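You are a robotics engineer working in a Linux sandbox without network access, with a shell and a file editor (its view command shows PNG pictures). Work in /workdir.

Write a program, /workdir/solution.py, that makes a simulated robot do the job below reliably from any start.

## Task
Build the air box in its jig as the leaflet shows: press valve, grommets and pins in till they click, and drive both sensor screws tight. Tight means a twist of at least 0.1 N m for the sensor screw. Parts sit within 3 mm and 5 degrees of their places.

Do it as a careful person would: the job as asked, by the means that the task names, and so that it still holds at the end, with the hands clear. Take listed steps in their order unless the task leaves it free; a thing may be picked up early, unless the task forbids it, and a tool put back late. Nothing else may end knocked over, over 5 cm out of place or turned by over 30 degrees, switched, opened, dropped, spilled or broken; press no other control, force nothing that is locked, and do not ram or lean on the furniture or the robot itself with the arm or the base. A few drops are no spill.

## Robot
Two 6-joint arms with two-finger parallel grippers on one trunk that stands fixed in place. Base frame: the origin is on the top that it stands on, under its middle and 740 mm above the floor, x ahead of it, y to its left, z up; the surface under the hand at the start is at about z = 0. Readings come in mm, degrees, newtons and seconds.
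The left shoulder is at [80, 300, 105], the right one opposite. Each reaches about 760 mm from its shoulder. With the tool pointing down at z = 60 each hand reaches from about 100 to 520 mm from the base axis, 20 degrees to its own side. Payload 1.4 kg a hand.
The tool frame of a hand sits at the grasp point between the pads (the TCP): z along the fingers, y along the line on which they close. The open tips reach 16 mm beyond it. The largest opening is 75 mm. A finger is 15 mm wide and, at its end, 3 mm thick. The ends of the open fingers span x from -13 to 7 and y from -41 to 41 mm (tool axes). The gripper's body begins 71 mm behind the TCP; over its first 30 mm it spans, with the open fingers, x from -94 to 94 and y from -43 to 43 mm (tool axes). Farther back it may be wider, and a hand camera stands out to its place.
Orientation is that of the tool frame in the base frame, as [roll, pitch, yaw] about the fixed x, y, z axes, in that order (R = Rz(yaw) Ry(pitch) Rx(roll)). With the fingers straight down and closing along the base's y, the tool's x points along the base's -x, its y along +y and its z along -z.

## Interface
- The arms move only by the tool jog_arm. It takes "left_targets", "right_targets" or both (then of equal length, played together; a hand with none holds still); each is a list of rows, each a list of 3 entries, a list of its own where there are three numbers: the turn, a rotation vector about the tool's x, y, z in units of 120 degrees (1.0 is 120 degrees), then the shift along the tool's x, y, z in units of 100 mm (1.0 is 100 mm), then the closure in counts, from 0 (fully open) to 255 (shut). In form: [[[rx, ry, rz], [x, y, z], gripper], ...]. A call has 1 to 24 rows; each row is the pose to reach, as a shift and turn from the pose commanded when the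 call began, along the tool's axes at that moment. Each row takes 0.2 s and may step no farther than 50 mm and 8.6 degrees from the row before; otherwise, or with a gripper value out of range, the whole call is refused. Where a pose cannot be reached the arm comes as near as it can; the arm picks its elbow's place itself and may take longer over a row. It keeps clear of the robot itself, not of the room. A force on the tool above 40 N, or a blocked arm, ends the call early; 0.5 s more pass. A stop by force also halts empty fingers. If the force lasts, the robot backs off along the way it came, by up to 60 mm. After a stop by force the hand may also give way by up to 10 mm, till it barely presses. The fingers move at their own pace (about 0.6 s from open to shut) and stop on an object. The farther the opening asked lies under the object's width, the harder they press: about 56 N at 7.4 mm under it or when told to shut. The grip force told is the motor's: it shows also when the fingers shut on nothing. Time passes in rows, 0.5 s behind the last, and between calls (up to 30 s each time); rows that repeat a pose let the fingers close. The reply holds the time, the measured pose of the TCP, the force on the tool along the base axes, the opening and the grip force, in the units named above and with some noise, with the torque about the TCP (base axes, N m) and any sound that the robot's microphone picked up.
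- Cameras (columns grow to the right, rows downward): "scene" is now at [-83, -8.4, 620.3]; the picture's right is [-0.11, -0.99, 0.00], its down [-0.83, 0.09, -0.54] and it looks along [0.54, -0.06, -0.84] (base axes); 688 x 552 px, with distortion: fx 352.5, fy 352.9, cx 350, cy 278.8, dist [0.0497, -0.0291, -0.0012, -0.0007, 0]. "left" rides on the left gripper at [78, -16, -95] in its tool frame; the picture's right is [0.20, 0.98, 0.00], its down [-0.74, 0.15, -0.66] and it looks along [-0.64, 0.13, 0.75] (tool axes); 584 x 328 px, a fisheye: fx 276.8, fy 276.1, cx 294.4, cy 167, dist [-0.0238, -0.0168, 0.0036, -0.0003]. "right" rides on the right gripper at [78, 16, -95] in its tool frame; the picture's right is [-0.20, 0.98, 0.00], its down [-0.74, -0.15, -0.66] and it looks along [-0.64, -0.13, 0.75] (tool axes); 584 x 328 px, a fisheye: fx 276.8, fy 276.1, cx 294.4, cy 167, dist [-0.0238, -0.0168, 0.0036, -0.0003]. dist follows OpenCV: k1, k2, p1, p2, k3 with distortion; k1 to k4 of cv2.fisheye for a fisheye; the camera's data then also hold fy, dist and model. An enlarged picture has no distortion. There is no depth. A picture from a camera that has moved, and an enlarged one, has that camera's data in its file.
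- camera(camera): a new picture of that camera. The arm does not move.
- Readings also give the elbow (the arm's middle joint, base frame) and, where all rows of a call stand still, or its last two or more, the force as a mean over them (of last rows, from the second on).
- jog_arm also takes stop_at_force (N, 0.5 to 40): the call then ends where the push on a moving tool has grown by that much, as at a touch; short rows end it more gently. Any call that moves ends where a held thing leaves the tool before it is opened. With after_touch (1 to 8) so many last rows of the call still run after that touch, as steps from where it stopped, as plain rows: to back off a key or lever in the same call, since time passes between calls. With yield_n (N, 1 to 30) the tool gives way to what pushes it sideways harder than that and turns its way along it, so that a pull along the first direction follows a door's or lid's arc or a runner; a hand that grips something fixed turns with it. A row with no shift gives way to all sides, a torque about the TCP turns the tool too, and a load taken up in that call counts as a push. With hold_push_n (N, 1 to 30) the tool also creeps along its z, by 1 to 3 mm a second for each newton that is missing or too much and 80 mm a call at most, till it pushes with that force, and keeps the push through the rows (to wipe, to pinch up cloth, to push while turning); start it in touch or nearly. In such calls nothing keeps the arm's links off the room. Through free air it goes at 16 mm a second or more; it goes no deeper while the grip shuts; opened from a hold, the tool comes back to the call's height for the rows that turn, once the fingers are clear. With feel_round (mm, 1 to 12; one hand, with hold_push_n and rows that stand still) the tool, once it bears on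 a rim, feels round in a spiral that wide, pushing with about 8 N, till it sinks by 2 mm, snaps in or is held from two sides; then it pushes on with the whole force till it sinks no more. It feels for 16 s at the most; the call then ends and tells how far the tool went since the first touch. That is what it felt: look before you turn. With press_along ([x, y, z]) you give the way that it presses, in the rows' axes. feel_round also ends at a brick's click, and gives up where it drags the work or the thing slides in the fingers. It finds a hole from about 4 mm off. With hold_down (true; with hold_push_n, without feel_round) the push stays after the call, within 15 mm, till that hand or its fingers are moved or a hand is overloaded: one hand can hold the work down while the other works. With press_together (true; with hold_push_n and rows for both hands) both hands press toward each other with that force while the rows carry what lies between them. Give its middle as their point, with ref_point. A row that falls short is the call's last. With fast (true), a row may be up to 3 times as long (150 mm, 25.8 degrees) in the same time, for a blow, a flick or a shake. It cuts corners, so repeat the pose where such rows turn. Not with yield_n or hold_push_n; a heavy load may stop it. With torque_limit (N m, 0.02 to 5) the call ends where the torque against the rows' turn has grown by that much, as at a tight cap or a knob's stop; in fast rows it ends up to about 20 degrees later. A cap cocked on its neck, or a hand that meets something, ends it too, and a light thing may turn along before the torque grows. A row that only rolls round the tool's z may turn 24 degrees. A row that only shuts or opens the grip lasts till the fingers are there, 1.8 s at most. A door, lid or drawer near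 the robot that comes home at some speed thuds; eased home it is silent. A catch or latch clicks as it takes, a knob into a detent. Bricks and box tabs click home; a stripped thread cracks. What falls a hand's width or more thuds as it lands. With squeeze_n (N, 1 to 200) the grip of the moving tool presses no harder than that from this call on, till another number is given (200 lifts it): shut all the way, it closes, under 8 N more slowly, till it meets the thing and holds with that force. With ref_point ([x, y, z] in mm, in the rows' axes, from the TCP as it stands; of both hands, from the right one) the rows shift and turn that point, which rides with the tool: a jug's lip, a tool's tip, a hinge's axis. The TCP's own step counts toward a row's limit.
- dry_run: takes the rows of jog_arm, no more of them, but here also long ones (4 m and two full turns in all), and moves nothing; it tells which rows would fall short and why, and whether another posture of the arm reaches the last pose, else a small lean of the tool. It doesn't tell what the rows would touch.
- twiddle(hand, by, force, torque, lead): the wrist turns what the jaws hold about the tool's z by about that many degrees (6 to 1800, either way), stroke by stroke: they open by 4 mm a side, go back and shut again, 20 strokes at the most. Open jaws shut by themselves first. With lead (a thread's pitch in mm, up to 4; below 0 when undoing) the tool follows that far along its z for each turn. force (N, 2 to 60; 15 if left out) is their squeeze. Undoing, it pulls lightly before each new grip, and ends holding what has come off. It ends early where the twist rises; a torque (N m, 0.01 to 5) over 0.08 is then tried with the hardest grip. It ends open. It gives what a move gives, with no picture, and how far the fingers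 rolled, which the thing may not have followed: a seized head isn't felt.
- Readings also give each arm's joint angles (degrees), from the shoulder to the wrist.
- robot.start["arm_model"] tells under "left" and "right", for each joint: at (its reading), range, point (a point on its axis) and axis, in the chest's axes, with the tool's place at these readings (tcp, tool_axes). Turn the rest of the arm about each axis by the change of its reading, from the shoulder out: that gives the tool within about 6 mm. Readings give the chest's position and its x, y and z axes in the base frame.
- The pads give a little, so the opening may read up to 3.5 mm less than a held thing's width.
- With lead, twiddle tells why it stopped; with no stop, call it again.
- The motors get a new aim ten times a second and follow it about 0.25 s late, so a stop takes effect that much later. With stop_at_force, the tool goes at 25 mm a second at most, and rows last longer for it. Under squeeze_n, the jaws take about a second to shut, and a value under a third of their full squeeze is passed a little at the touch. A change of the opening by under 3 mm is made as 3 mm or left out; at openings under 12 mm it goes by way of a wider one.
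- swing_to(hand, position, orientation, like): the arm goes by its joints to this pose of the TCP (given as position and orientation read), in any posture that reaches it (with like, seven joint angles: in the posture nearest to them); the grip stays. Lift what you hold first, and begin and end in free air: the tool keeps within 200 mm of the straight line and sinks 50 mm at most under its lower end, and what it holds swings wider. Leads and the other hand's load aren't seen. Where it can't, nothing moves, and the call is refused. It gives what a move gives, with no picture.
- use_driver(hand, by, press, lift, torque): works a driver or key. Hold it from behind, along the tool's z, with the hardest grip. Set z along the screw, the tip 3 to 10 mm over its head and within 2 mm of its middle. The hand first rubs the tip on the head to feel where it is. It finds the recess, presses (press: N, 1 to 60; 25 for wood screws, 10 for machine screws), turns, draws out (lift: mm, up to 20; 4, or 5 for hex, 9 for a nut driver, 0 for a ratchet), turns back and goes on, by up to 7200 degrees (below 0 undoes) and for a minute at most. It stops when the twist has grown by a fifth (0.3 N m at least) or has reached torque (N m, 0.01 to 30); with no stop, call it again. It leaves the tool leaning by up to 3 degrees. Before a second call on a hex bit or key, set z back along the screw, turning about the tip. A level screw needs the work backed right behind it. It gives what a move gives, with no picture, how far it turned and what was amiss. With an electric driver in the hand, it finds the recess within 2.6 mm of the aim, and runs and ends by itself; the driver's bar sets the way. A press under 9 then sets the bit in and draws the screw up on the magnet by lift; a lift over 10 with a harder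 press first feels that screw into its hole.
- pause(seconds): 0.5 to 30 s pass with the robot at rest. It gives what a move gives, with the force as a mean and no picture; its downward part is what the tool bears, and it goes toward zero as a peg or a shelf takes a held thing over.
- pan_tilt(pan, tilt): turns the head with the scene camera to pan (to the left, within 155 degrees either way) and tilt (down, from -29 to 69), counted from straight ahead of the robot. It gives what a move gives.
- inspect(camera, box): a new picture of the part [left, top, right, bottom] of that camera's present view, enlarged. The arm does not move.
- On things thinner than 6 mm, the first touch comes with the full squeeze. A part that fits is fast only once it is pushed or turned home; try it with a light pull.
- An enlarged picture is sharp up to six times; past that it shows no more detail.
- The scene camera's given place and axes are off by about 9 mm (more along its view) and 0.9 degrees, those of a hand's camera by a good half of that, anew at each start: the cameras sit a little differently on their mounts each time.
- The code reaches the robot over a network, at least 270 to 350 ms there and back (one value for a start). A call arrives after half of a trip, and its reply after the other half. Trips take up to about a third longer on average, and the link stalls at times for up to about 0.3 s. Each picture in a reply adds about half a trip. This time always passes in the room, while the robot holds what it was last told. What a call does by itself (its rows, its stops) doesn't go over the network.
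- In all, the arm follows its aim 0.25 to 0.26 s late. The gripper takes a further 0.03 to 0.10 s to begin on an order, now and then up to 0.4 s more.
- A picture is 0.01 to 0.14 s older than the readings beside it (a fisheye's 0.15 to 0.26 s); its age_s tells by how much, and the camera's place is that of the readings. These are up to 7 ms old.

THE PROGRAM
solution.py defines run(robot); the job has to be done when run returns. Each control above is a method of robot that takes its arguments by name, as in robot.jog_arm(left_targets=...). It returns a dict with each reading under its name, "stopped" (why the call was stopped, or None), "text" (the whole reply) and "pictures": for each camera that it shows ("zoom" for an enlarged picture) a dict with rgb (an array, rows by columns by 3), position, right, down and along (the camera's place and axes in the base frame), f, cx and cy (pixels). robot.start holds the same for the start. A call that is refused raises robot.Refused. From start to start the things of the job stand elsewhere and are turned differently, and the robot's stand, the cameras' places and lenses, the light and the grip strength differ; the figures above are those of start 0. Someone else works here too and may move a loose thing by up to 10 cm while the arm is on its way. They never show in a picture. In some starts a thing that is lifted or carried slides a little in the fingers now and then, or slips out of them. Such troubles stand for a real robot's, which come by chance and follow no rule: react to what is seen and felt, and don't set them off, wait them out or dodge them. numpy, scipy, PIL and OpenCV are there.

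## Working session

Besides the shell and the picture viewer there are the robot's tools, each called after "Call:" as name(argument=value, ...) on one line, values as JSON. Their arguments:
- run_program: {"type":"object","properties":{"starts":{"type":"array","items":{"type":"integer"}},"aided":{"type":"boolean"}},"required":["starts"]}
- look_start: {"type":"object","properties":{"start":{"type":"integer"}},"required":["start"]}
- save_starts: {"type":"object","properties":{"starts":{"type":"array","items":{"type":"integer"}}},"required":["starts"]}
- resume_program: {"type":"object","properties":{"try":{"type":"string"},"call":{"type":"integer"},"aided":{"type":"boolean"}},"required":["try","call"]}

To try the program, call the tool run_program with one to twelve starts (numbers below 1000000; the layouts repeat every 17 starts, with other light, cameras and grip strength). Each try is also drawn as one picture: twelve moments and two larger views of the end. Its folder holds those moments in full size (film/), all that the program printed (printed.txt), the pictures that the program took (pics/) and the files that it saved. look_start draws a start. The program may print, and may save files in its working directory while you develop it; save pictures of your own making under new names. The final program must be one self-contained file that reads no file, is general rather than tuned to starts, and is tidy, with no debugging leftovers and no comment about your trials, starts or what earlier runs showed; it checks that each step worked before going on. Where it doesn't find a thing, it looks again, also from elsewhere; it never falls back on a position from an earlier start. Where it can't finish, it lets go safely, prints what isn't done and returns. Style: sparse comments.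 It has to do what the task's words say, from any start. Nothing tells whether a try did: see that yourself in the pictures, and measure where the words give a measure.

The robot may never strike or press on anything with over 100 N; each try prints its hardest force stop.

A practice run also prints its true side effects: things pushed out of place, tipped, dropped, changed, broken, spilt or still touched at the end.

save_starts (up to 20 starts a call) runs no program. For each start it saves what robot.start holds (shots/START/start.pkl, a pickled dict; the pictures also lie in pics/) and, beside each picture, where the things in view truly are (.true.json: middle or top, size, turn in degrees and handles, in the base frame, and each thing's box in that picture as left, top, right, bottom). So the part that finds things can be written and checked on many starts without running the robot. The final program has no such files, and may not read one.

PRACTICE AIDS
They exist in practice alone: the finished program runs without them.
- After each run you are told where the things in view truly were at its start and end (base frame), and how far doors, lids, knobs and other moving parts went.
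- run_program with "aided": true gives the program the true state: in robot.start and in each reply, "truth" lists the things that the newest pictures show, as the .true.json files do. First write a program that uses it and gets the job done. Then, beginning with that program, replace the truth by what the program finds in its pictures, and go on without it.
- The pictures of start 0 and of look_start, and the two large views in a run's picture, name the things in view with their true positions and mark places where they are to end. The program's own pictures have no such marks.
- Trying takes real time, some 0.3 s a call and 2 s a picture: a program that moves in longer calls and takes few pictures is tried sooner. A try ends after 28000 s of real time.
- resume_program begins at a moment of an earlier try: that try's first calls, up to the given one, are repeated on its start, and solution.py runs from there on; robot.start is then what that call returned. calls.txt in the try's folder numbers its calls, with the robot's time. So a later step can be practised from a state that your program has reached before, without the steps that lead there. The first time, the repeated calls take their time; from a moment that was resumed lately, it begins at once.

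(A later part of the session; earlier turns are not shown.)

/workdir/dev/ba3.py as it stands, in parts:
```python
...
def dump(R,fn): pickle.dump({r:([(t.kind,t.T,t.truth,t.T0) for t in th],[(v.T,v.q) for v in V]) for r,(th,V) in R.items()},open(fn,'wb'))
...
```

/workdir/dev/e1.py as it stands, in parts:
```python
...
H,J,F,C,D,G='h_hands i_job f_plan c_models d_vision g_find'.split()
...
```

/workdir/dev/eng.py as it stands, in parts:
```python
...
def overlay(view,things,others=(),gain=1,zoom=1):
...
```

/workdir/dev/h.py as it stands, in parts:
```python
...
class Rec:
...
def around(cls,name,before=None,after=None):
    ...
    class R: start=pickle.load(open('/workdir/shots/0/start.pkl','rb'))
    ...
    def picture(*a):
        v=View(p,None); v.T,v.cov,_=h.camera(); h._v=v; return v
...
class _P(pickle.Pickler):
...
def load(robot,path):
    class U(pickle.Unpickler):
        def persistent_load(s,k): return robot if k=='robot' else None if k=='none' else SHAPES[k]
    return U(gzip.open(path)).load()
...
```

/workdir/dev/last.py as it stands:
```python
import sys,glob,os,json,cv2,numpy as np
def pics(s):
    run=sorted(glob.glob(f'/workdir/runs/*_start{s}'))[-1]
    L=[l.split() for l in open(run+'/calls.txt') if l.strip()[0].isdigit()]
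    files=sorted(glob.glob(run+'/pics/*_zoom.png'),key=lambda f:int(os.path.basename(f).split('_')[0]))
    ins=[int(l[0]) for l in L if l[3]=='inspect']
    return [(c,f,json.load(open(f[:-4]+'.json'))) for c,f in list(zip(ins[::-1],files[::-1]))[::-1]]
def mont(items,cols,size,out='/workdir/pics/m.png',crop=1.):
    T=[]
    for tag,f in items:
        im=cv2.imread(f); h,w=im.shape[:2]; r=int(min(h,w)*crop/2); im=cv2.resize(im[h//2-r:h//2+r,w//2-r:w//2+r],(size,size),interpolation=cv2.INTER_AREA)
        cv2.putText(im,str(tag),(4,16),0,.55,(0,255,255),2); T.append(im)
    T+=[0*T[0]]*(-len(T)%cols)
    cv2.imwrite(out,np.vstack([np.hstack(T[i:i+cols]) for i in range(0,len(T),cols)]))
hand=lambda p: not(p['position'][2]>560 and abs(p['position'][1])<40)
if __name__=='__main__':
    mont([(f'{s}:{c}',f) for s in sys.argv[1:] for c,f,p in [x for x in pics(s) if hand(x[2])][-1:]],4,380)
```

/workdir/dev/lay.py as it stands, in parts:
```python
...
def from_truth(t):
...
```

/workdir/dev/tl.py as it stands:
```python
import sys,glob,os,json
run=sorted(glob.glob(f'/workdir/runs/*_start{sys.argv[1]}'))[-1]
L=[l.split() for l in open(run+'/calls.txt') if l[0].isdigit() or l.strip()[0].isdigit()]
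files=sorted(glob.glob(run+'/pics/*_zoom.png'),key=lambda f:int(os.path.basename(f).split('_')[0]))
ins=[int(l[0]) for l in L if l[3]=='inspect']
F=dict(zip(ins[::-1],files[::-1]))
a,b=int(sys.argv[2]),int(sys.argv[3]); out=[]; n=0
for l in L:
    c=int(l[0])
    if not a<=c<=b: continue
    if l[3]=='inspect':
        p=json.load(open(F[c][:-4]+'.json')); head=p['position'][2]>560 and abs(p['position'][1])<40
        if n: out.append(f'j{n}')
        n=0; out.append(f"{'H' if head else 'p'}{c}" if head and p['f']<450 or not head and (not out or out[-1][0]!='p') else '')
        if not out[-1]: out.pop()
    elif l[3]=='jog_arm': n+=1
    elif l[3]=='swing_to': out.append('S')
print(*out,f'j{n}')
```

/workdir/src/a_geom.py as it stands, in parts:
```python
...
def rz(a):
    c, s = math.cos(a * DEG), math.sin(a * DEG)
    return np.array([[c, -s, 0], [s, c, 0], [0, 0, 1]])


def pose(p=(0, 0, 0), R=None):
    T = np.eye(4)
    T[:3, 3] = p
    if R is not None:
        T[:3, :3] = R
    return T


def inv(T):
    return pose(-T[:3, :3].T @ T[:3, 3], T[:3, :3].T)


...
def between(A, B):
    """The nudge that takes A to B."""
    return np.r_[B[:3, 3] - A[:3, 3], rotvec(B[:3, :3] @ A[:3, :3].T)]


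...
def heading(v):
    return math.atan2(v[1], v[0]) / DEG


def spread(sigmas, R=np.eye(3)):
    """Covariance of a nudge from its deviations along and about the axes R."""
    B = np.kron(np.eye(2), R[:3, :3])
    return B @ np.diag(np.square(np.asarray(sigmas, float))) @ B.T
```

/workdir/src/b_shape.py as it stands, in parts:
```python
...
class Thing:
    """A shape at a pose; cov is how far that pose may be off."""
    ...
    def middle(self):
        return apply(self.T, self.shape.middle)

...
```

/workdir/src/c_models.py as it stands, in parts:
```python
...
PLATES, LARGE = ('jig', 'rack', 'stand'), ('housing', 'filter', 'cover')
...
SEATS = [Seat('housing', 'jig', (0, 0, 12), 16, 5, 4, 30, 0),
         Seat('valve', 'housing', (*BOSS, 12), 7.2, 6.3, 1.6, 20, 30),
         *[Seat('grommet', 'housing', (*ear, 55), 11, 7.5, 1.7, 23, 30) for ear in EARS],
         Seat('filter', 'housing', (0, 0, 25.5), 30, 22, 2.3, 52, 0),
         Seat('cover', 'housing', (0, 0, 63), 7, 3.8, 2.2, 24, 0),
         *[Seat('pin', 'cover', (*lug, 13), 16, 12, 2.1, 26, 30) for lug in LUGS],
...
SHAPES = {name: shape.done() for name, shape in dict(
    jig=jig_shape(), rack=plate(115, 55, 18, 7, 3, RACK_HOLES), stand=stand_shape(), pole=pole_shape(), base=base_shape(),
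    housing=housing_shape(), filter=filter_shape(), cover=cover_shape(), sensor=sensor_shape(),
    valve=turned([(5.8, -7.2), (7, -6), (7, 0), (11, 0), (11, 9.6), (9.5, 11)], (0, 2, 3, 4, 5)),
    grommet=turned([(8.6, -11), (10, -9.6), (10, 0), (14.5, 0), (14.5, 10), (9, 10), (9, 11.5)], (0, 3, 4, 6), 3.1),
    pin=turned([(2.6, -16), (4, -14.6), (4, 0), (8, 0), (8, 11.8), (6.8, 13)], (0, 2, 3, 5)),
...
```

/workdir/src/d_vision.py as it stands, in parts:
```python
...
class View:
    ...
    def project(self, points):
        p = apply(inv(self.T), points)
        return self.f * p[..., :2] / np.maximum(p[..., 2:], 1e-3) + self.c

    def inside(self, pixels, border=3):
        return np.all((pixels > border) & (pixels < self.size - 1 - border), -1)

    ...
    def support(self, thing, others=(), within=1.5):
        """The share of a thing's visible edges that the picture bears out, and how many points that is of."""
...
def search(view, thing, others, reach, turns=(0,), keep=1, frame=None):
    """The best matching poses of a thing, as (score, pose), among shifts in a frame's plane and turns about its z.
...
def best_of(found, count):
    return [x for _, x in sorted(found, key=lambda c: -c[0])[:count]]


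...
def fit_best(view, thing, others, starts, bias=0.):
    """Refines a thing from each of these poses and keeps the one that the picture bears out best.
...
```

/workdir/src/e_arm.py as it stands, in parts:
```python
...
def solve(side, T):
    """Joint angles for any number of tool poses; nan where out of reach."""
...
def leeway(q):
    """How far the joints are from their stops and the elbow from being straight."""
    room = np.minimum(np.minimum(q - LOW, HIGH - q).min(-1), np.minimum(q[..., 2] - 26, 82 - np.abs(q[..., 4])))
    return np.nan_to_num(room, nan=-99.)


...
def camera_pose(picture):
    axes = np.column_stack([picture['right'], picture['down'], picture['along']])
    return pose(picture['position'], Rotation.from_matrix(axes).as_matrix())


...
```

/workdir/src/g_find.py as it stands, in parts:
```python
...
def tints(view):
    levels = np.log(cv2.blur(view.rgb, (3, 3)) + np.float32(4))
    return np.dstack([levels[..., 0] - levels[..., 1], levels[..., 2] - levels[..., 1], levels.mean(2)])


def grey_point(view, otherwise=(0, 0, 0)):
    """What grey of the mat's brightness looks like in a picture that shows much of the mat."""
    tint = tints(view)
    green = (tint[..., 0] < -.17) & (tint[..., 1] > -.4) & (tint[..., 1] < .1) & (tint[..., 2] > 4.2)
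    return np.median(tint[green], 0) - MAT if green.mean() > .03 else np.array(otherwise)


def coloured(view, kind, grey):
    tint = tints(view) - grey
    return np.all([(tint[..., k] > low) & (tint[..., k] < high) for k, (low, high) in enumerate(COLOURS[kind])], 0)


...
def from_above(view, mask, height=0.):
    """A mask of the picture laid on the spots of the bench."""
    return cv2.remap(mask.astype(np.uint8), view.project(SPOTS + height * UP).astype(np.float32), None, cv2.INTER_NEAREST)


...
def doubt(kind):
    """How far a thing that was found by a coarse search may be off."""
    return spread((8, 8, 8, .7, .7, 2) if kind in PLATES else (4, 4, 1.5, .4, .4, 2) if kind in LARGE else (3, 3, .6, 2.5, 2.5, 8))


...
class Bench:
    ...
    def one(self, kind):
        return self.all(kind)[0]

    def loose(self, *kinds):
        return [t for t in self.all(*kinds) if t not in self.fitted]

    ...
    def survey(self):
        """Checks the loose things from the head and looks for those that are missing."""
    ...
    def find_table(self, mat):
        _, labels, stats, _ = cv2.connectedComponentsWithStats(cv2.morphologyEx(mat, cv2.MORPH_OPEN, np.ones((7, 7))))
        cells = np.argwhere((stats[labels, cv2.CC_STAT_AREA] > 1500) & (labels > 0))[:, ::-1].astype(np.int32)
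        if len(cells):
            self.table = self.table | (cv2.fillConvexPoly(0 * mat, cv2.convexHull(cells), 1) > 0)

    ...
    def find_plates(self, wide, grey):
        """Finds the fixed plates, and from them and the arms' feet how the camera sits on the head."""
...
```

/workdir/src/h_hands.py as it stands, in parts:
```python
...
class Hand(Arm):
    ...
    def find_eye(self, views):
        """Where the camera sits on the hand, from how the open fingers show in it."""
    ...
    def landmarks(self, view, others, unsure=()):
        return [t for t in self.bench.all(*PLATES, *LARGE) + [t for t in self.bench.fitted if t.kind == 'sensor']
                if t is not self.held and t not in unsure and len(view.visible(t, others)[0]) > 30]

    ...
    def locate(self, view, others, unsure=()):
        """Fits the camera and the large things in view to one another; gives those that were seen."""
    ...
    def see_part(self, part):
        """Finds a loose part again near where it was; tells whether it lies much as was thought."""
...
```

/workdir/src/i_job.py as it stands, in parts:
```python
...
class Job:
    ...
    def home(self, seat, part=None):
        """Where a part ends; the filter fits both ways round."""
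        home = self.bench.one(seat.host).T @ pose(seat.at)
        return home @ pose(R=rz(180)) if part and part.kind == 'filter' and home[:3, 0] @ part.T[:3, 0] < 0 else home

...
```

View /workdir/pics/m.png

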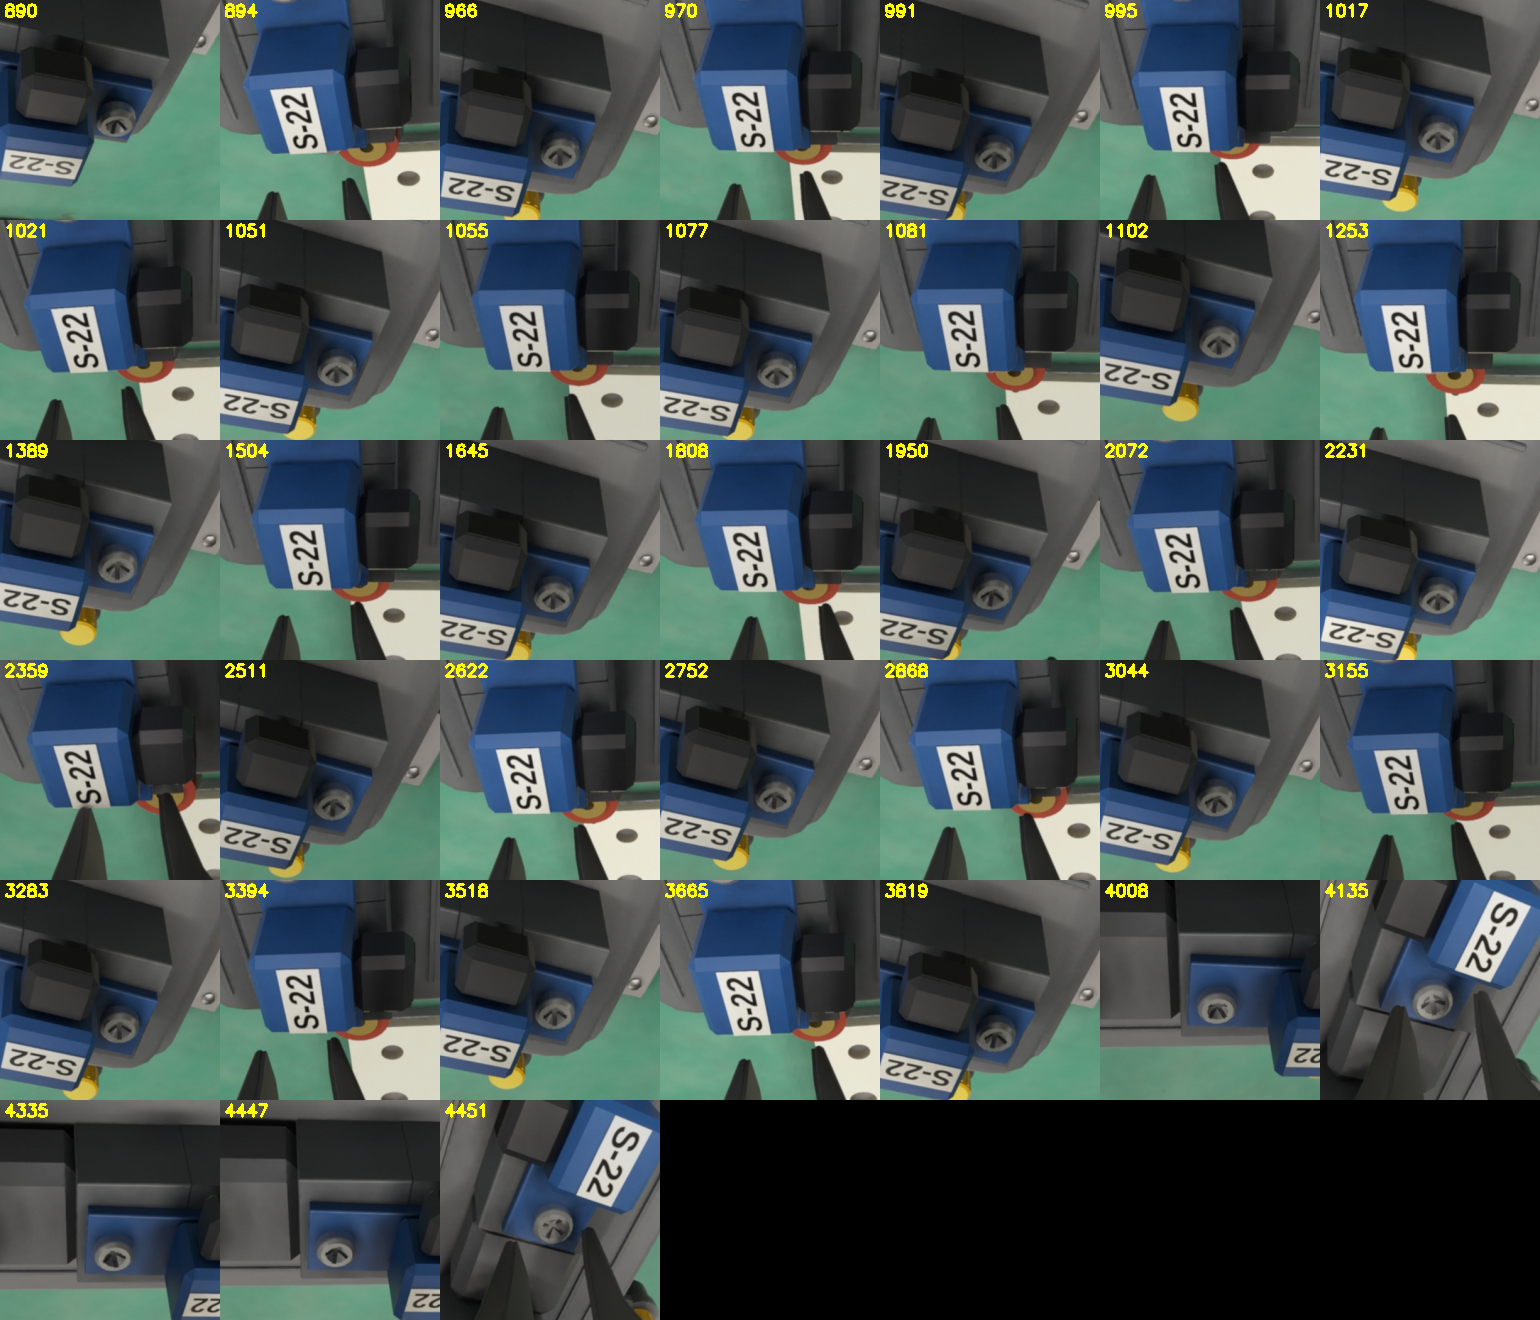

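```bash
cd /workdir/dev && python3 tl.py 236 330 760; echo; python3 tl.py 226 330 470; cat > _t.py <<'E'
from last import *
import os
P=pics(231)
for c,f,p in P[::40][:12]: print(c, __import__('time').strftime('%H:%M',__import__('time').gmtime(os.stat(f).st_ctime)),end='; ')
print([ (c,__import__('time').strftime('%H:%M',__import__('time').gmtime(os.stat(f).st_ctime))) for c,f,p in P if c in(890,966,991,1303)])
E
python3 _t.py; stat -c '%z %n' ../runs/042_start214/{solution.py,calls.txt,log.txt}; stat -c '%w %n' ../runs/042_start214/log.txt
```

```text
p330 j16 p349 j5 p355 j3 p361 j1 p364 j10 p377 j5 p383 j1 p387 j1 p390 j10 p403 j5 p409 j2 p413 j1 p415 j7 p424 j1 p427 j7 p435 j1 p438 j6 p445 j2 H449 j2 p461 j2 H465 j2 p477 j2 H481 j2 p493 j2 H497 j2 p509 j2 H513 j2 p525 j2 H529 j2 p541 j2 H545 j2 p557 j10 p568 j3 p573 j6 p580 j2 p584 j9 p594 j2 p598 j1 p600 j8 p610 j2 p614 j10 p625 j2 p630 j1 p633 j19 p655 j1 p659 j1 p663 j12 p678 j7 p686 j2 p691 j1 p694 j31 p729 j7 p737 j2 p742 j1 p745 j14

j2 p337 j1 p340 j1 p344 j6 p351 j2 p356 j1 p359 j11 p373 j8 p382 j2 p386 j1 p388 j16 p406 j1 p409 j3 H414 j3 p429 j1 p432 j3 H437 H448 j3 p463 j1 p466 j3
9 05:33; 49 05:37; 188 05:42; 385 05:48; 590 05:58; 740 06:05; 1131 06:39; 1444 07:05; 1755 07:30; 2068 08:01; 2381 08:32; 2647 08:57; [(890, '06:21'), (966, '06:29'), (991, '06:31'), (1303, '06:55')]
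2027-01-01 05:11:11.848066142 +0000 ../runs/042_start214/solution.py
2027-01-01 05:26:42.900050421 +0000 ../runs/042_start214/calls.txt
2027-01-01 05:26:23.521735332 +0000 ../runs/042_start214/log.txt
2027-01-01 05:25:19.172047360 +0000 ../runs/042_start214/log.txt
```

View /workdir/runs/043_start236/film.png

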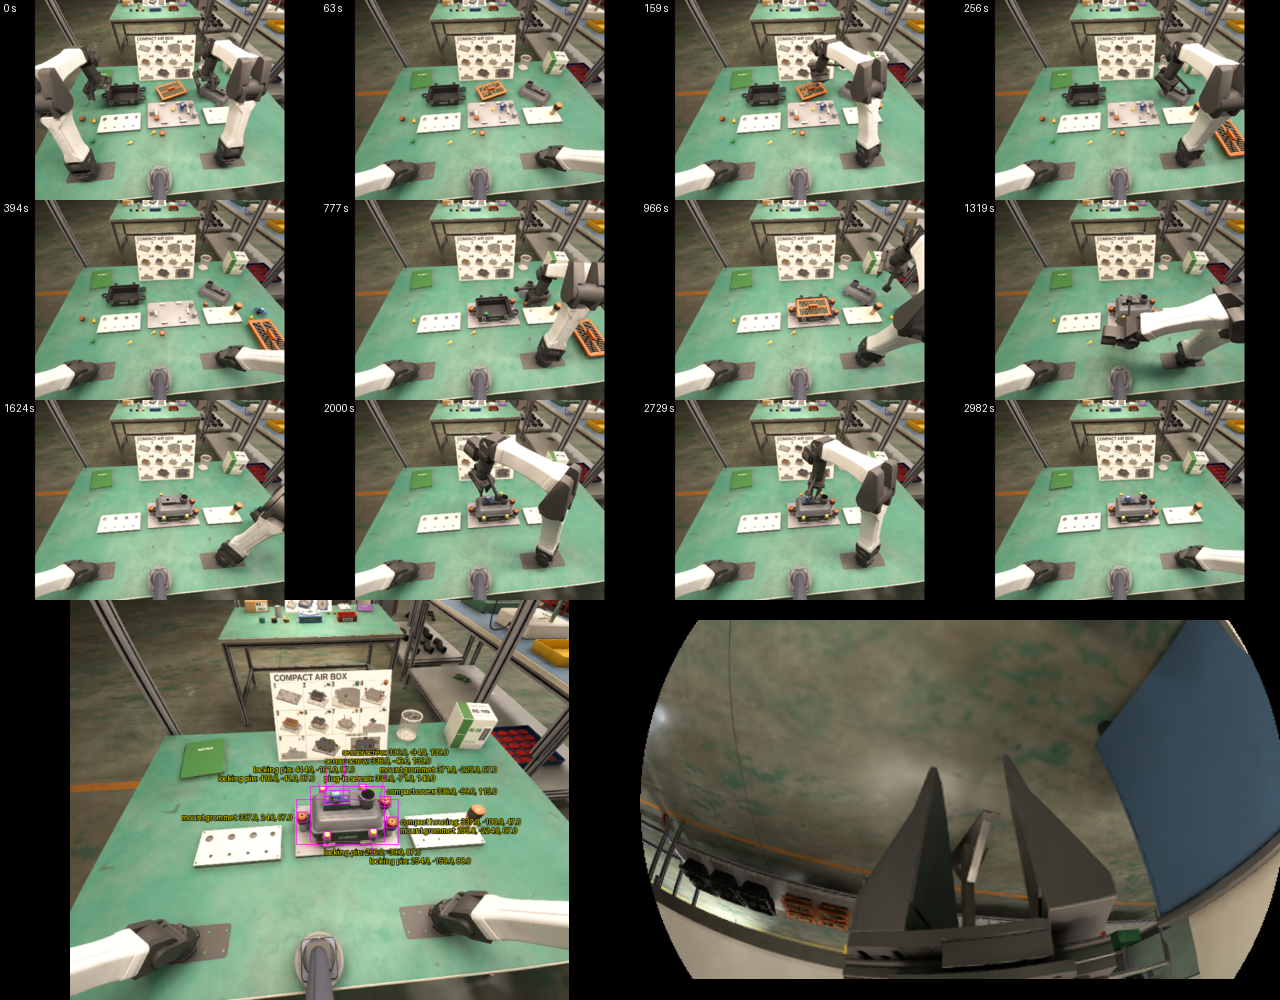

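```bash
cd /workdir/dev && cat > _t.py <<'E'
from last import *
D={c:f for c,f,p in pics(236)}; E={c:f for c,f,p in pics(226)}
print([c for c in D if 440<c<470],[c for c in E if 380<c<440])
mont([(f'236:{c}',D[c]) for c in (445,461,541,557)]+[(f'226:{c}',E[c]) for c in (382,386,388,406,409,415,429,432)],4,380)
E
python3 _t.py
```

```text
[445, 449, 450, 451, 452, 453, 454, 455, 456, 457, 461, 465, 466, 467, 468, 469] [382, 386, 388, 406, 409, 414, 415, 416, 417, 418, 419, 420, 421, 422, 423, 424, 429, 432, 437, 438, 439]
```

View /workdir/pics/m.png

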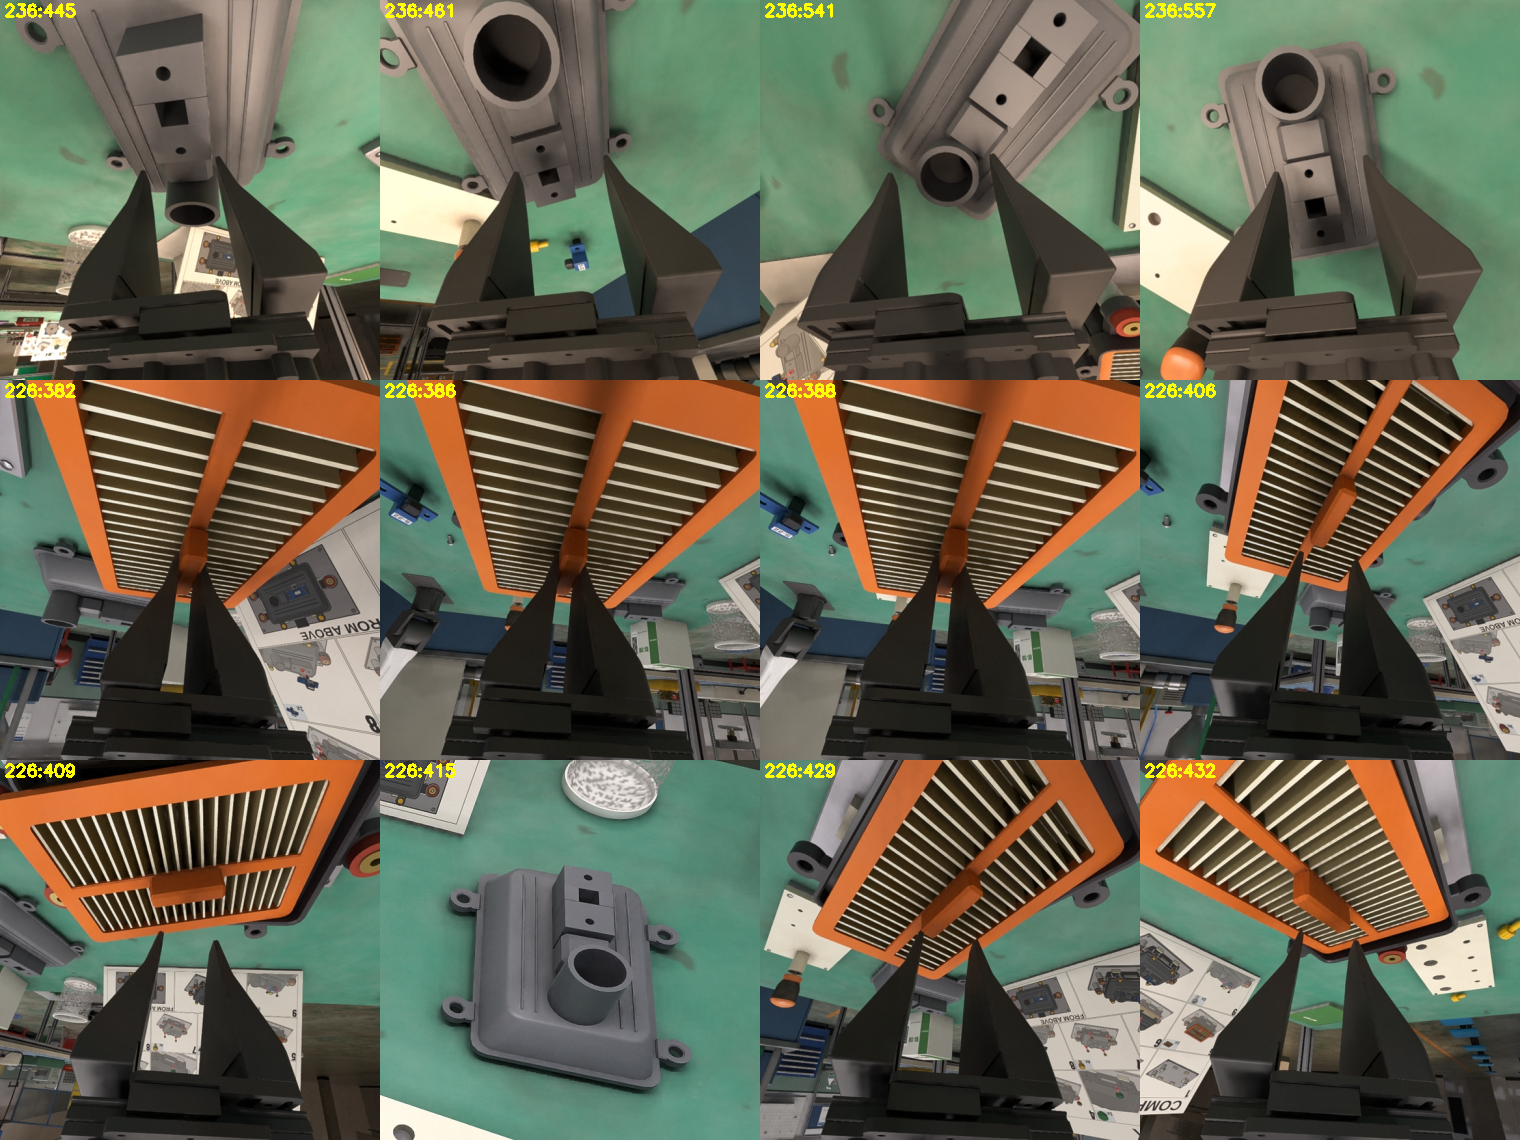

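```bash
cd /workdir && cat src/d_vision.py
```

```text
# ---------------------------------------------------------------- matching shapes in pictures

BINS = 8


def hidden(eye, points, things):
    out = np.zeros(len(points), bool)
    for thing in things:
        back = inv(thing.T)
        out |= thing.shape.hides(apply(back, eye), apply(back, points))
    return out


class View:
    """An undistorted picture and the pose T of its camera."""

    def __init__(self, picture, T):
        self.rgb, self.T, self.cov = picture['rgb'], T, None
        self.f, self.c = picture['f'], np.array([picture['cx'], picture['cy']]) - .5
        self.size = np.array(self.rgb.shape[1::-1])
        self.maps = {}
        grain = np.abs(self.tones[:, 2:] - self.tones[:, :-2])[::4, ::4]
        self.noise = max(1., 1.5 * float(np.median(norm(grain, axis=2))))

    @property
    def tones(self):
        if 'tones' not in self.maps:
            self.maps['tones'] = cv2.GaussianBlur(255 * (self.rgb.astype(np.float32) / 255) ** .7, (0, 0), .8)
        return self.maps['tones']

    def project(self, points):
        p = apply(inv(self.T), points)
        return self.f * p[..., :2] / np.maximum(p[..., 2:], 1e-3) + self.c

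    def inside(self, pixels, border=3):
        return np.all((pixels > border) & (pixels < self.size - 1 - border), -1)

    def ground(self, pixels, height=0.):
        """Where the rays through these pixels meet a level plane."""
        p = (np.asarray(pixels, float) - self.c) / self.f
        rays = np.concatenate([p, np.ones_like(p[..., :1])], -1) @ self.T[:3, :3].T
        return self.T[:3, 3] + rays * (height - self.T[2, 3]) / np.minimum(rays[..., 2:], -1e-3)

    def scale(self, point):
        """Pixels per mm at a point."""
        return self.f / max(apply(inv(self.T), point)[2], 1.)

    def covered(self, things):
        """The pixels that these things take up."""
        mask = np.zeros(self.rgb.shape[:2], np.uint8)
        for thing in things:
            for corners in thing.shape.solids:
                pixels = self.project(apply(thing.T, corners))
                if np.abs(pixels).max() < 2e4:
                    cv2.fillConvexPoly(mask, cv2.convexHull(pixels.round().astype(np.int32)), 1)
        return mask > 0

    def visible(self, thing, others=(), most=500, border=3):
        """The edge points of a thing that should show, and their tangents, in its own frame."""
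        points, tangents = thing.shape.edges(apply(inv(thing.T), self.T[:3, 3]))
        world = apply(thing.T, points)
        keep = np.nonzero(self.inside(self.project(world), border))[0]
        if len(keep) > 2 * most:
            keep = keep[np.linspace(0, len(keep) - 1, 2 * most).astype(int)]
        keep = keep[~hidden(self.T[:3, 3], world[keep], [thing] + [o for o in others if o is not thing])]
        return points[keep], tangents[keep]

    def normals(self, points, tangents):
        pixels = self.project(points)
        along = unit(self.project(points + .1 * tangents) - pixels)
        return pixels, along[..., ::-1] * [-1, 1]

    def nearest_edges(self, pixels, normals, sigma):
        """The offset along each normal to the likeliest edge of the picture, and its strength."""
        reach = int(2.5 * sigma + 3)
        steps = np.arange(-reach, reach + 1.)
        line = pixels[:, None] + normals[:, None] * steps[:, None]
        strips = [cv2.remap(self.tones, (line + k * normals[:, None, ::-1] * [1, -1]).astype(np.float32), None,
                            cv2.INTER_LINEAR, borderMode=cv2.BORDER_REPLICATE) for k in (-1.5, 0, 1.5)]
        mean = sum(strips) / 3
        slope = norm(mean[:, 2:] - mean[:, :-2], axis=2)
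        skew = norm(strips[2] - strips[0], axis=2)[:, 2:-2]
        a, b, c = slope[:, :-2], slope[:, 1:-1], slope[:, 2:]
        offsets = steps[2:-2] + np.clip(.5 * (a - c) / np.minimum(a - 2 * b + c, -1e-6), -.5, .5)
        strength = np.clip(b - self.noise - .6 * skew, 0, None) * ((b >= a) & (b > c))
        strength /= strength + 3 * self.noise + 4
        best = np.argmax(strength * np.exp(-.5 * (offsets / sigma) ** 2), 1)
        rows = np.arange(len(pixels))
        return offsets[rows, best], strength[rows, best]

    def edge_distances(self):
        """For each edge direction, how far each pixel is from such an edge."""
        if 0 not in self.maps:
            gx, gy = (cv2.Sobel(self.tones, cv2.CV_32F, *d, scale=.25) for d in ((1, 0), (0, 1)))
            xx, yy, xy = (np.sum(a * b, 2) for a, b in ((gx, gx), (gy, gy), (gx, gy)))
            size, turn = np.sqrt(xx + yy), .5 * np.arctan2(2 * xy, xx - yy)
            thin = cv2.Canny((8 * size * np.cos(turn)).astype(np.int16), (8 * size * np.sin(turn)).astype(np.int16),
                             8 * (2 * self.noise + 1), 8 * (3.5 * self.noise + 3), L2gradient=True) > 0
            close = [np.abs((turn / math.pi * BINS - k + BINS / 2) % BINS - BINS / 2) < .9 for k in range(BINS)]
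            self.maps[0] = np.array([cv2.distanceTransform((~(thin & c)).astype(np.uint8), cv2.DIST_L2, 3)
                                     for c in close])
        return self.maps[0]

    def edge_maps(self, blur):
        if blur not in self.maps:
            near = np.exp(-.5 * np.minimum(self.edge_distances() / blur, 9) ** 2)
            clutter = np.array([cv2.blur(m, (int(8 * blur) + 9,) * 2) for m in near])
            self.maps[blur] = near - .7 * clutter
        return self.maps[blur]

    def scores(self, points, tangents, shifts, blur, in_pixels=False):
        """How well these edges match after each of the shifts."""
        if len(points) < 8:
            return np.zeros(len(shifts))
        pixels, normals = self.normals(points, tangents)
        bins = np.round(np.arctan2(normals[:, 1], normals[:, 0]) / math.pi * BINS).astype(int) % BINS
        moved = pixels + shifts[:, None] if in_pixels else self.project(points + shifts[:, None])
        u, v = np.moveaxis(np.clip(np.round(moved), 0, self.size - 1).astype(int), -1, 0)
        seen = self.inside(moved, 1)
        return (self.edge_maps(blur)[bins, v, u] * seen).sum(1) / np.maximum(seen.sum(1), .6 * len(points))

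    def support(self, thing, others=(), within=1.5):
        """The share of a thing's visible edges that the picture bears out, and how many points that is of."""
        points, tangents = self.visible(thing, others)
        if len(points) < 8:
            return 0., len(points)
        within = max(within, .45 * self.scale(thing.middle))
        offsets, strength = self.nearest_edges(
            *self.normals(apply(thing.T, points), tangents @ thing.T[:3, :3].T), within)
        return float(np.mean(np.minimum(1, 2.5 * strength) * (np.abs(offsets) < within))), len(points)


def grid(reach, step):
    n = max(1, math.ceil(reach / step))
    g = np.array(list(itertools.product(np.arange(-n, n + 1) * step, repeat=2)), float)
    return g[norm(g, axis=1) <= reach + step / 2]


def edge_rows(view, thing, points, tangents, sigma):
    """Weighted residuals of a thing's edges, and how they change with a shift of each point."""
    world = apply(thing.T, points)
    pixels, normals = view.normals(world, tangents @ thing.T[:3, :3].T)
    offsets, strength = view.nearest_edges(pixels, normals, sigma)
    p = apply(inv(view.T), world)
    rate = np.c_[normals, -np.sum(normals * p[:, :2], 1) / p[:, 2]] * view.f / p[:, 2:] @ view.T[:3, :3].T
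    gap = max(thing.shape.step * view.scale(world.mean(0)), 1.)
    weight = strength / (1 + (offsets / (.6 * sigma)) ** 2) ** 2 * min(1., gap / 12) / (.5 + .1 * sigma ** 2)
    return world, rate, offsets, weight


def refine(pairs, free, others=(), sigmas=(5, 3, 3, 1.5, 1.5, 1), means=None):
    """Moves the free views and things so that each (view, thing) pair agrees; gives the joint covariance.

    A list among the free ones holds views from the same camera pose.
    """
    groups = [x if isinstance(x, list) else [x] for x in free]
    free = [group[0] for group in groups]
    start = means or [x.T for x in free]
    prior = np.zeros((6 * len(free),) * 2)
    for k, x in enumerate(free):
        prior[6 * k:6 * k + 6, 6 * k:6 * k + 6] = np.linalg.inv(x.cov + 1e-8 * np.eye(6))
    H = prior
    for n, sigma in enumerate(sigmas):
        if n in (0, len(sigmas) // 2):
            edges = [view.visible(thing, others) for view, thing in pairs]
        H, g = prior.copy(), prior @ np.concatenate([between(x.T, T) for x, T in zip(free, start)])
        for (view, thing), (points, tangents) in zip(pairs, edges):
            if len(points) < 5:
                continue
            world, rate, offsets, weight = edge_rows(view, thing, points, tangents, sigma)
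            J = np.zeros((len(points), len(H)))
            for k, x in enumerate(free):
                sign = (thing in groups[k]) - (view in groups[k])
                if sign:
                    J[:, 6 * k:6 * k + 6] = sign * np.c_[rate, np.cross(world - x.T[:3, 3], rate) * DEG]
            H += J.T @ (J * weight[:, None])
            g += J.T @ (weight * offsets)
        for group, d in zip(groups, np.linalg.solve(H, g).reshape(-1, 6)):
            for x in group:
                x.T = nudged(x.T, d)
    return np.linalg.inv(H)


def search(view, thing, others, reach, turns=(0,), keep=1, frame=None):
    """The best matching poses of a thing, as (score, pose), among shifts in a frame's plane and turns about its z.

    Without a frame, the shifts are level and the turns are about the thing's middle.
    """
    start, found = thing.T, []
    frame = pose(thing.middle) if frame is None else frame
    scale = view.scale(thing.middle)
    step = max(2.5 / scale, reach / 10)
    shifts = grid(reach, step) @ frame[:3, :2].T
    for turn in turns:
        thing.T = frame @ pose(R=rz(turn)) @ inv(frame) @ start
        points, tangents = view.visible(thing, others, 150, -int(reach * scale))
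        scores = view.scores(apply(thing.T, points), tangents @ thing.T[:3, :3].T, shifts, max(2, round(.7 * step * scale)))
        scores -= .02 * norm(shifts, axis=1) / reach
        found.append((scores.max(), shifted(thing.T, shifts[scores.argmax()])))
    thing.T = start
    return sorted(found, key=lambda c: -c[0])[:keep]


def best_of(found, count):
    return [x for _, x in sorted(found, key=lambda c: -c[0])[:count]]


def aim_view(view, things, others, reach, rolls=(0,)):
    """Turns a view's camera so that known things fall on their edges; reach is in degrees."""
    pixels = reach * DEG * view.f
    step = max(3., pixels / 14)
    shifts, start, found = grid(pixels, step), view.T, []
    parts = [(t, *view.visible(t, others, 250, -int(pixels))) for t in things]
    points = np.vstack([apply(t.T, p) for t, p, _ in parts])
    tangents = np.vstack([u @ t.T[:3, :3].T for t, _, u in parts])
    if len(points) < 20:
        return 0.
    stride = 1 + len(points) // 400
    centre = np.r_[(view.size / 2 - view.c) / view.f, 1]
    for roll in rolls:
        view.T = start @ pose(R=rot(unit(centre) * roll))
        scores = view.scores(points[::stride], tangents[::stride], shifts, max(2, round(.7 * step)), True)
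        moved = centre + np.r_[shifts[scores.argmax()] / view.f, 0]
        found.append((scores.max(), view.T @ pose(R=turn_onto(moved, centre))))
    score, view.T = max(found, key=lambda c: c[0])
    return score


def fit_best(view, thing, others, starts, bias=0.):
    """Refines a thing from each of these poses and keeps the one that the picture bears out best.

    With a bias, a pose that lies far from the first one has to be that much better for each mm or degree.
    """
    results, wide = [], max(1, min(view.scale(thing.middle) / 4, thing.shape.radius / 8))
    for thing.T in starts:
        refine([(view, thing)], [thing], others, (3 * wide, 3 * wide, 2 * wide, 1.5 * math.sqrt(wide), 1.5, 1))
        results.append((*view.support(thing, others), thing.T))
    enough = max(count for _, count, _ in results) / 2 + 1
    results = [(support * min(1, count / enough), T) for support, count, T in results]
    support, thing.T = max(results, key=lambda r: r[0] - bias * min(10, norm(between(starts[0], r[1]))))
    return support


def fit_both(views, thing, others, starts):
    """Refines a thing from each of these poses and keeps the one that two pictures together bear out best."""
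    results = []
    for thing.T in starts:
        refine([(view, thing) for view in views], [thing], others)
        results.append((sum(view.support(thing, others)[0] for view in views), thing.T))
    thing.T = best_of(results, 1)[0]


def scattered(T, cov, count):
    rng = np.random.default_rng(0)
    return [T] + [nudged(T, d) for d in rng.multivariate_normal(np.zeros(6), cov, count)]
```

Call:
save_starts(starts=[226,231,236])

```text
shots/226: start.pkl, pics/000_scene.true.json, pics/000_right.true.json, pics/000_left.true.json
shots/231: start.pkl, pics/000_scene.true.json, pics/000_right.true.json, pics/000_left.true.json
shots/236: start.pkl, pics/000_scene.true.json, pics/000_right.true.json, pics/000_left.true.json
```

```bash
cd /workdir/dev && sed -n 14,30p ../src/c_models.py; grep -n "def overlay" -A3 *.py | head; cat > rp.py <<'E'
from h import *
from last import pics,hand as byhand
class Fake:
    Refused=Exception
    def __init__(s,n):
        s.start=pickle.load(open(f'/workdir/shots/{n}/start.pkl','rb')); s.P=pics(n); s.k=0
    def at(s,c): s.k=[x[0] for x in s.P].index(c); return s
    def inspect(s,camera,box):
        c,f,p=s.P[s.k]; s.k+=1; s.c=c
        return dict(pictures=dict(zoom=dict(p,rgb=cv2.imread(f)[...,::-1].copy())))
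def side(job,p):
    T=camera_pose(p); best=[]
    for h in job.hands:
        q=solve(h.side,T@inv(h.given_eye)); best.append(leeway(q))
    return best
def calib(job,R,h,calls):
    views=[]; h.width=75.
    for c in calls:
        R.at(c); v=h.picture(np.array([300,0,0.])); e=h.find_eye(views+[v])
        if e>.5: views.append(v); m=h.locate(v,h.around()); print(' calib',c,round(e,2),[f'{t.kind}{v.support(t,h.around())[0]:.2f}' for t in m])
    h.calibrated=True
def seat_up(job,n):
    B=job.bench
    for seat in SEATS[:n]:
        c=B.loose(seat.kind); t=c[0] if c else Thing(SHAPES[seat.kind],pose(),seat.kind)
        if not c: B.things.append(t)
        t.T=job.home(seat); t.cov=spread((1.5,1.5,.3,.15,.15,.8)); B.fitted.append(t); job.seated[seat]=t
def show(items,name='/workdir/pics/m.png',cols=3,size=480):
    T=[cv2.resize(overlay(v,th,o,1.4)[...,::-1],(size,size)) for v,th,o in items]; T+=[0*T[0]]*(-len(T)%cols)
    cv2.imwrite(name,np.vstack([np.hstack(T[i:i+cols]) for i in range(0,len(T),cols)]))
E
python3 tl.py 226 0 130; python3 tl.py 236 0 130
```

```text
TOPS = dict(housing=(0, 0, 4.4), filter=(0, 0, 57), cover=(-6, 0, 65), sensor=(0, 0, 23.7), grommet=(0, 0, 11.5),
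            valve=(0, 0, 11), pin=(0, 0, 13), screw=(0, 0, 4.1))
FLANGE = 69.3

# The leaflet's steps: where a part ends on its host, how deep it goes in, how high it may stay once it has found its
# way, from how far aside it does, from how high it comes, and the push in N.
Seat = namedtuple('Seat', 'kind host at depth stop mouth lift push')
SEATS = [Seat('housing', 'jig', (0, 0, 12), 16, 5, 4, 30, 0),
         Seat('valve', 'housing', (*BOSS, 12), 7.2, 6.3, 1.6, 20, 30),
         *[Seat('grommet', 'housing', (*ear, 55), 11, 7.5, 1.7, 23, 30) for ear in EARS],
         Seat('filter', 'housing', (0, 0, 25.5), 30, 22, 2.3, 52, 0),
         Seat('cover', 'housing', (0, 0, 63), 7, 3.8, 2.2, 24, 0),
         *[Seat('pin', 'cover', (*lug, 13), 16, 12, 2.1, 26, 30) for lug in LUGS],
         Seat('sensor', 'cover', (*SOCKET, 65), 23.7, 4, 1.5, 32, 0),
         *[Seat('screw', 'cover', (*hole, 75.4), 7.9, 1, 1.4, 16, 0) for hole in SCREW_HOLES]]
BORES = {'grommet': 10.3, 'valve': 7.3, 'pin': 4.3, 'sensor': 7.3, 'screw': 2.7}

eng.py:4:def overlay(view,things,others=(),gain=1,zoom=1):
eng.py-5-    im=(255*(view.rgb/255.)**(1/gain)).astype('u1')
eng.py-6-    im=cv2.resize(im,None,fx=zoom,fy=zoom,interpolation=cv2.INTER_CUBIC)
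eng.py-7-    for t in things:
S S j4 H9 j2 p51 j2 p55 j2 p59 j1 p62 j1 p65 j1 p69 j1 p73 j1 p76 j1 p79 j1 p82 j6 p91 j1 p94 j1 p97 j2 p101 j1 p104 j5 p112 j6 p119 j2 p124 j4 p130 j0
S S j4 H9 j3 p45 j2 p49 j1 p52 j2 p56 j2 p60 j1 p64 j6 p74 j3 p79 j2 p83 j2 p87 j2 p91 j7 p99 j3 p104 j6 p111 j2 p115 j4 p120 j2 p125 j4
```

```bash
cd /workdir/dev && cat > _t.py <<'E'
from rp import *
n=int(sys.argv[1]); R=Fake(n); job=Job(R); B=job.bench
R.at(9); wide=B.head.picture(); grey=grey_point(wide)
mat = from_above(wide, coloured(wide, 'mat', grey) & (tints(wide)[..., 2] > grey[2] - .7)); B.find_table(mat); B.find_plates(wide,grey)
R.at(9); B.survey.__func__  
k=R.k
R.at(9); B2=Job(R); job=B2; B=job.bench; B.survey()
for t in B.things: print(t.kind,t.middle.round(),round(heading(t.T[:3,0])))
for c,f,p in [x for x in R.P if byhand(x[2])][:14]: print(c,np.round(side(job,p)),round(p['f']))
for t in B.things: t.relief=None
import h as H
H._P(open(f'/tmp/job{n}.pkl','wb')).dump((B.things,B.head.mount,B.table,B.mat))
E
export OPENBLAS_NUM_THREADS=1; (python3 _t.py 236 > /tmp/a.txt 2>&1 & python3 _t.py 226 > /tmp/b.txt 2>&1; wait); cat /tmp/a.txt /tmp/b.txt | cut -c1-150 | paste - - -
```

```text
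pole [ 0.  0. 80.] 0	base [ 60. 300.  70.] 0	base [  60. -300.   70.] 180
jig [ 336. -100.   27.] -90	rack [296. 205.   9.] -90	stand [ 296. -390.   59.] -90
filter [ 509. -117.   29.] 109	valve [194. 341.   9.] 0	45 [41.  5.] 352
49 [ 26. -99.] 351	52 [ 35. -99.] 351	56 [15.  4.] 351
60 [ 28. -15.] 351	61 [ 28. -15.] 763	64 [21. 10.] 351
65 [21. 10.] 836	74 [-99.  24.] 352	79 [-99.   6.] 345
83 [8. 8.] 345	87 [-99.  17.] 345	91 [-99.  15.] 345
99 [-99.  15.] 345	pole [ 0.  0. 80.] 0	base [ 60. 300.  70.] 0
base [  60. -300.   70.] 180	jig [336. 200.  27.] -90	rack [296. 505.   9.] -90
stand [296. -90.  59.] -90	housing [480. 541.  35.] -89	cover [ 527. -119.   40.] -172
filter [542. 113.  29.] 108	sensor [170.  89.  24.] 133	grommet [211. 220.  11.] 0
screw [373. 142.  17.] 12	51 [  8. -99.] 352	55 [20. -7.] 351
59 [ 35. -99.] 351	62 [ 35. -99.] 351	65 [ 36. -99.] 351
66 [ 36. -99.] 886	69 [37. 27.] 351	70 [37. 27.] 889
73 [ 20. -99.] 351	76 [ 12. -99.] 351	79 [  7. -99.] 351
82 [  5. -99.] 351	91 [-99.  24.] 352	94 [-35.  35.] 352
```

```bash
cd /workdir/dev && cat >> rp.py <<'E'
def setup(n):
    R=Fake(n); job=Job(R); B=job.bench
    R.at(9); wide=B.head.picture(); grey=grey_point(wide)
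    mat = from_above(wide, coloured(wide, 'mat', grey) & (tints(wide)[..., 2] > grey[2] - .7)); B.find_table(mat); B.find_plates(wide,grey)
    import json
    T=json.load(open(f'/workdir/shots/{n}/pics/000_scene.true.json')); T=T['things'] if isinstance(T,dict) else T
    for t in T:
        x=from_truth(t)
        if x and x.kind in LARGE: x.cov=spread((1.5,1.5,.8,.3,.3,.7)); B.things.append(x)
    return R,job,B
E
cat > _t.py <<'E'
from rp import *
R,job,B=setup(236); h=job.hands[1]
calib(job,R,h,(74,79,83,87,91))
cover=B.one('cover'); true=cover.T; seat_up(job,6)
items=[]
for c in (450,451,452,466,546,547):
    v=R.at(c) and B.head.picture(); out=[]
    if not v.inside(v.project(cover.middle),50): continue
    for T in (true,true@pose(R=rz(180))):
        cover.T=T; cover.cov=doubt('cover')
        out.append(round(fit_best(v,cover,B.things,best_of(search(v,cover,B.things,14,(-3,0,3),2),2)),2)); out.append(between(T,cover.T).round(1))
    print('head',c,*out)
h.width=52.
for c in (445,461,477,493,509,525,541,557):
    cover.T=true; cover.cov=spread((1.5,1.5,.8,.3,.3,.7)); R.at(c); x,P=h.x.copy(),h.P.copy()
    try: r=h.see_part(cover)
    except Lost as e: r=e
    R.at(c); v=h.picture(np.zeros(3)); print(c,r,between(true,cover.T).round(1),round(v.support(cover,h.around())[0],2),[t.kind for t in h.landmarks(v,h.around(),[cover])])
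    items.append((v,[Thing(cover.shape,cover.T)],h.around()[-1:])); h.x,h.P=x,P
show(items,cols=4,size=380)
E
export OPENBLAS_NUM_THREADS=1; python3 _t.py
```

```text
 calib 74 0.78 ['jig0.55', 'filter0.83']
 calib 79 1.0 ['jig0.82', 'stand0.94', 'filter0.77', 'cover0.85']
 calib 83 1.0 ['jig0.81', 'rack0.98', 'stand0.74', 'housing0.88', 'filter0.91', 'cover0.97']
 calib 87 0.99 ['jig0.78', 'stand0.90', 'filter0.79', 'cover0.86']
head 450 0.14 [ 8.9 -7.8 -0.3  0.1  0.1  3.1] 0.16 [ 9.5 -9.9  0.1 -0.  -0.   3.2]
head 466 0.15 [ 9.  -8.1 -0.3  0.1  0.1  2.9] 0.16 [ 9.7 -9.7  0.  -0.1 -0.   3.1]
head 546 0.15 [12.  -5.4  0.3 -0.2 -0.   0.5] 0.15 [11.6 -7.9  0.  -0.  -0.   3.2]
445 the cover is not where it was [0. 0. 0. 0. 0. 0.] 0.15 ['jig']
461 the cover is not where it was [0. 0. 0. 0. 0. 0.] 0.12 ['stand']
477 the cover is not where it was [0. 0. 0. 0. 0. 0.] 0.13 ['stand']
493 the cover is not where it was [0. 0. 0. 0. 0. 0.] 0.08 ['jig']
509 the cover is not where it was [0. 0. 0. 0. 0. 0.] 0.05 []
525 the cover is not where it was [0. 0. 0. 0. 0. 0.] 0.11 ['stand']
541 the cover is not where it was [0. 0. 0. 0. 0. 0.] 0.09 ['stand']
557 the cover is not where it was [0. 0. 0. 0. 0. 0.] 0.11 ['stand']
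```

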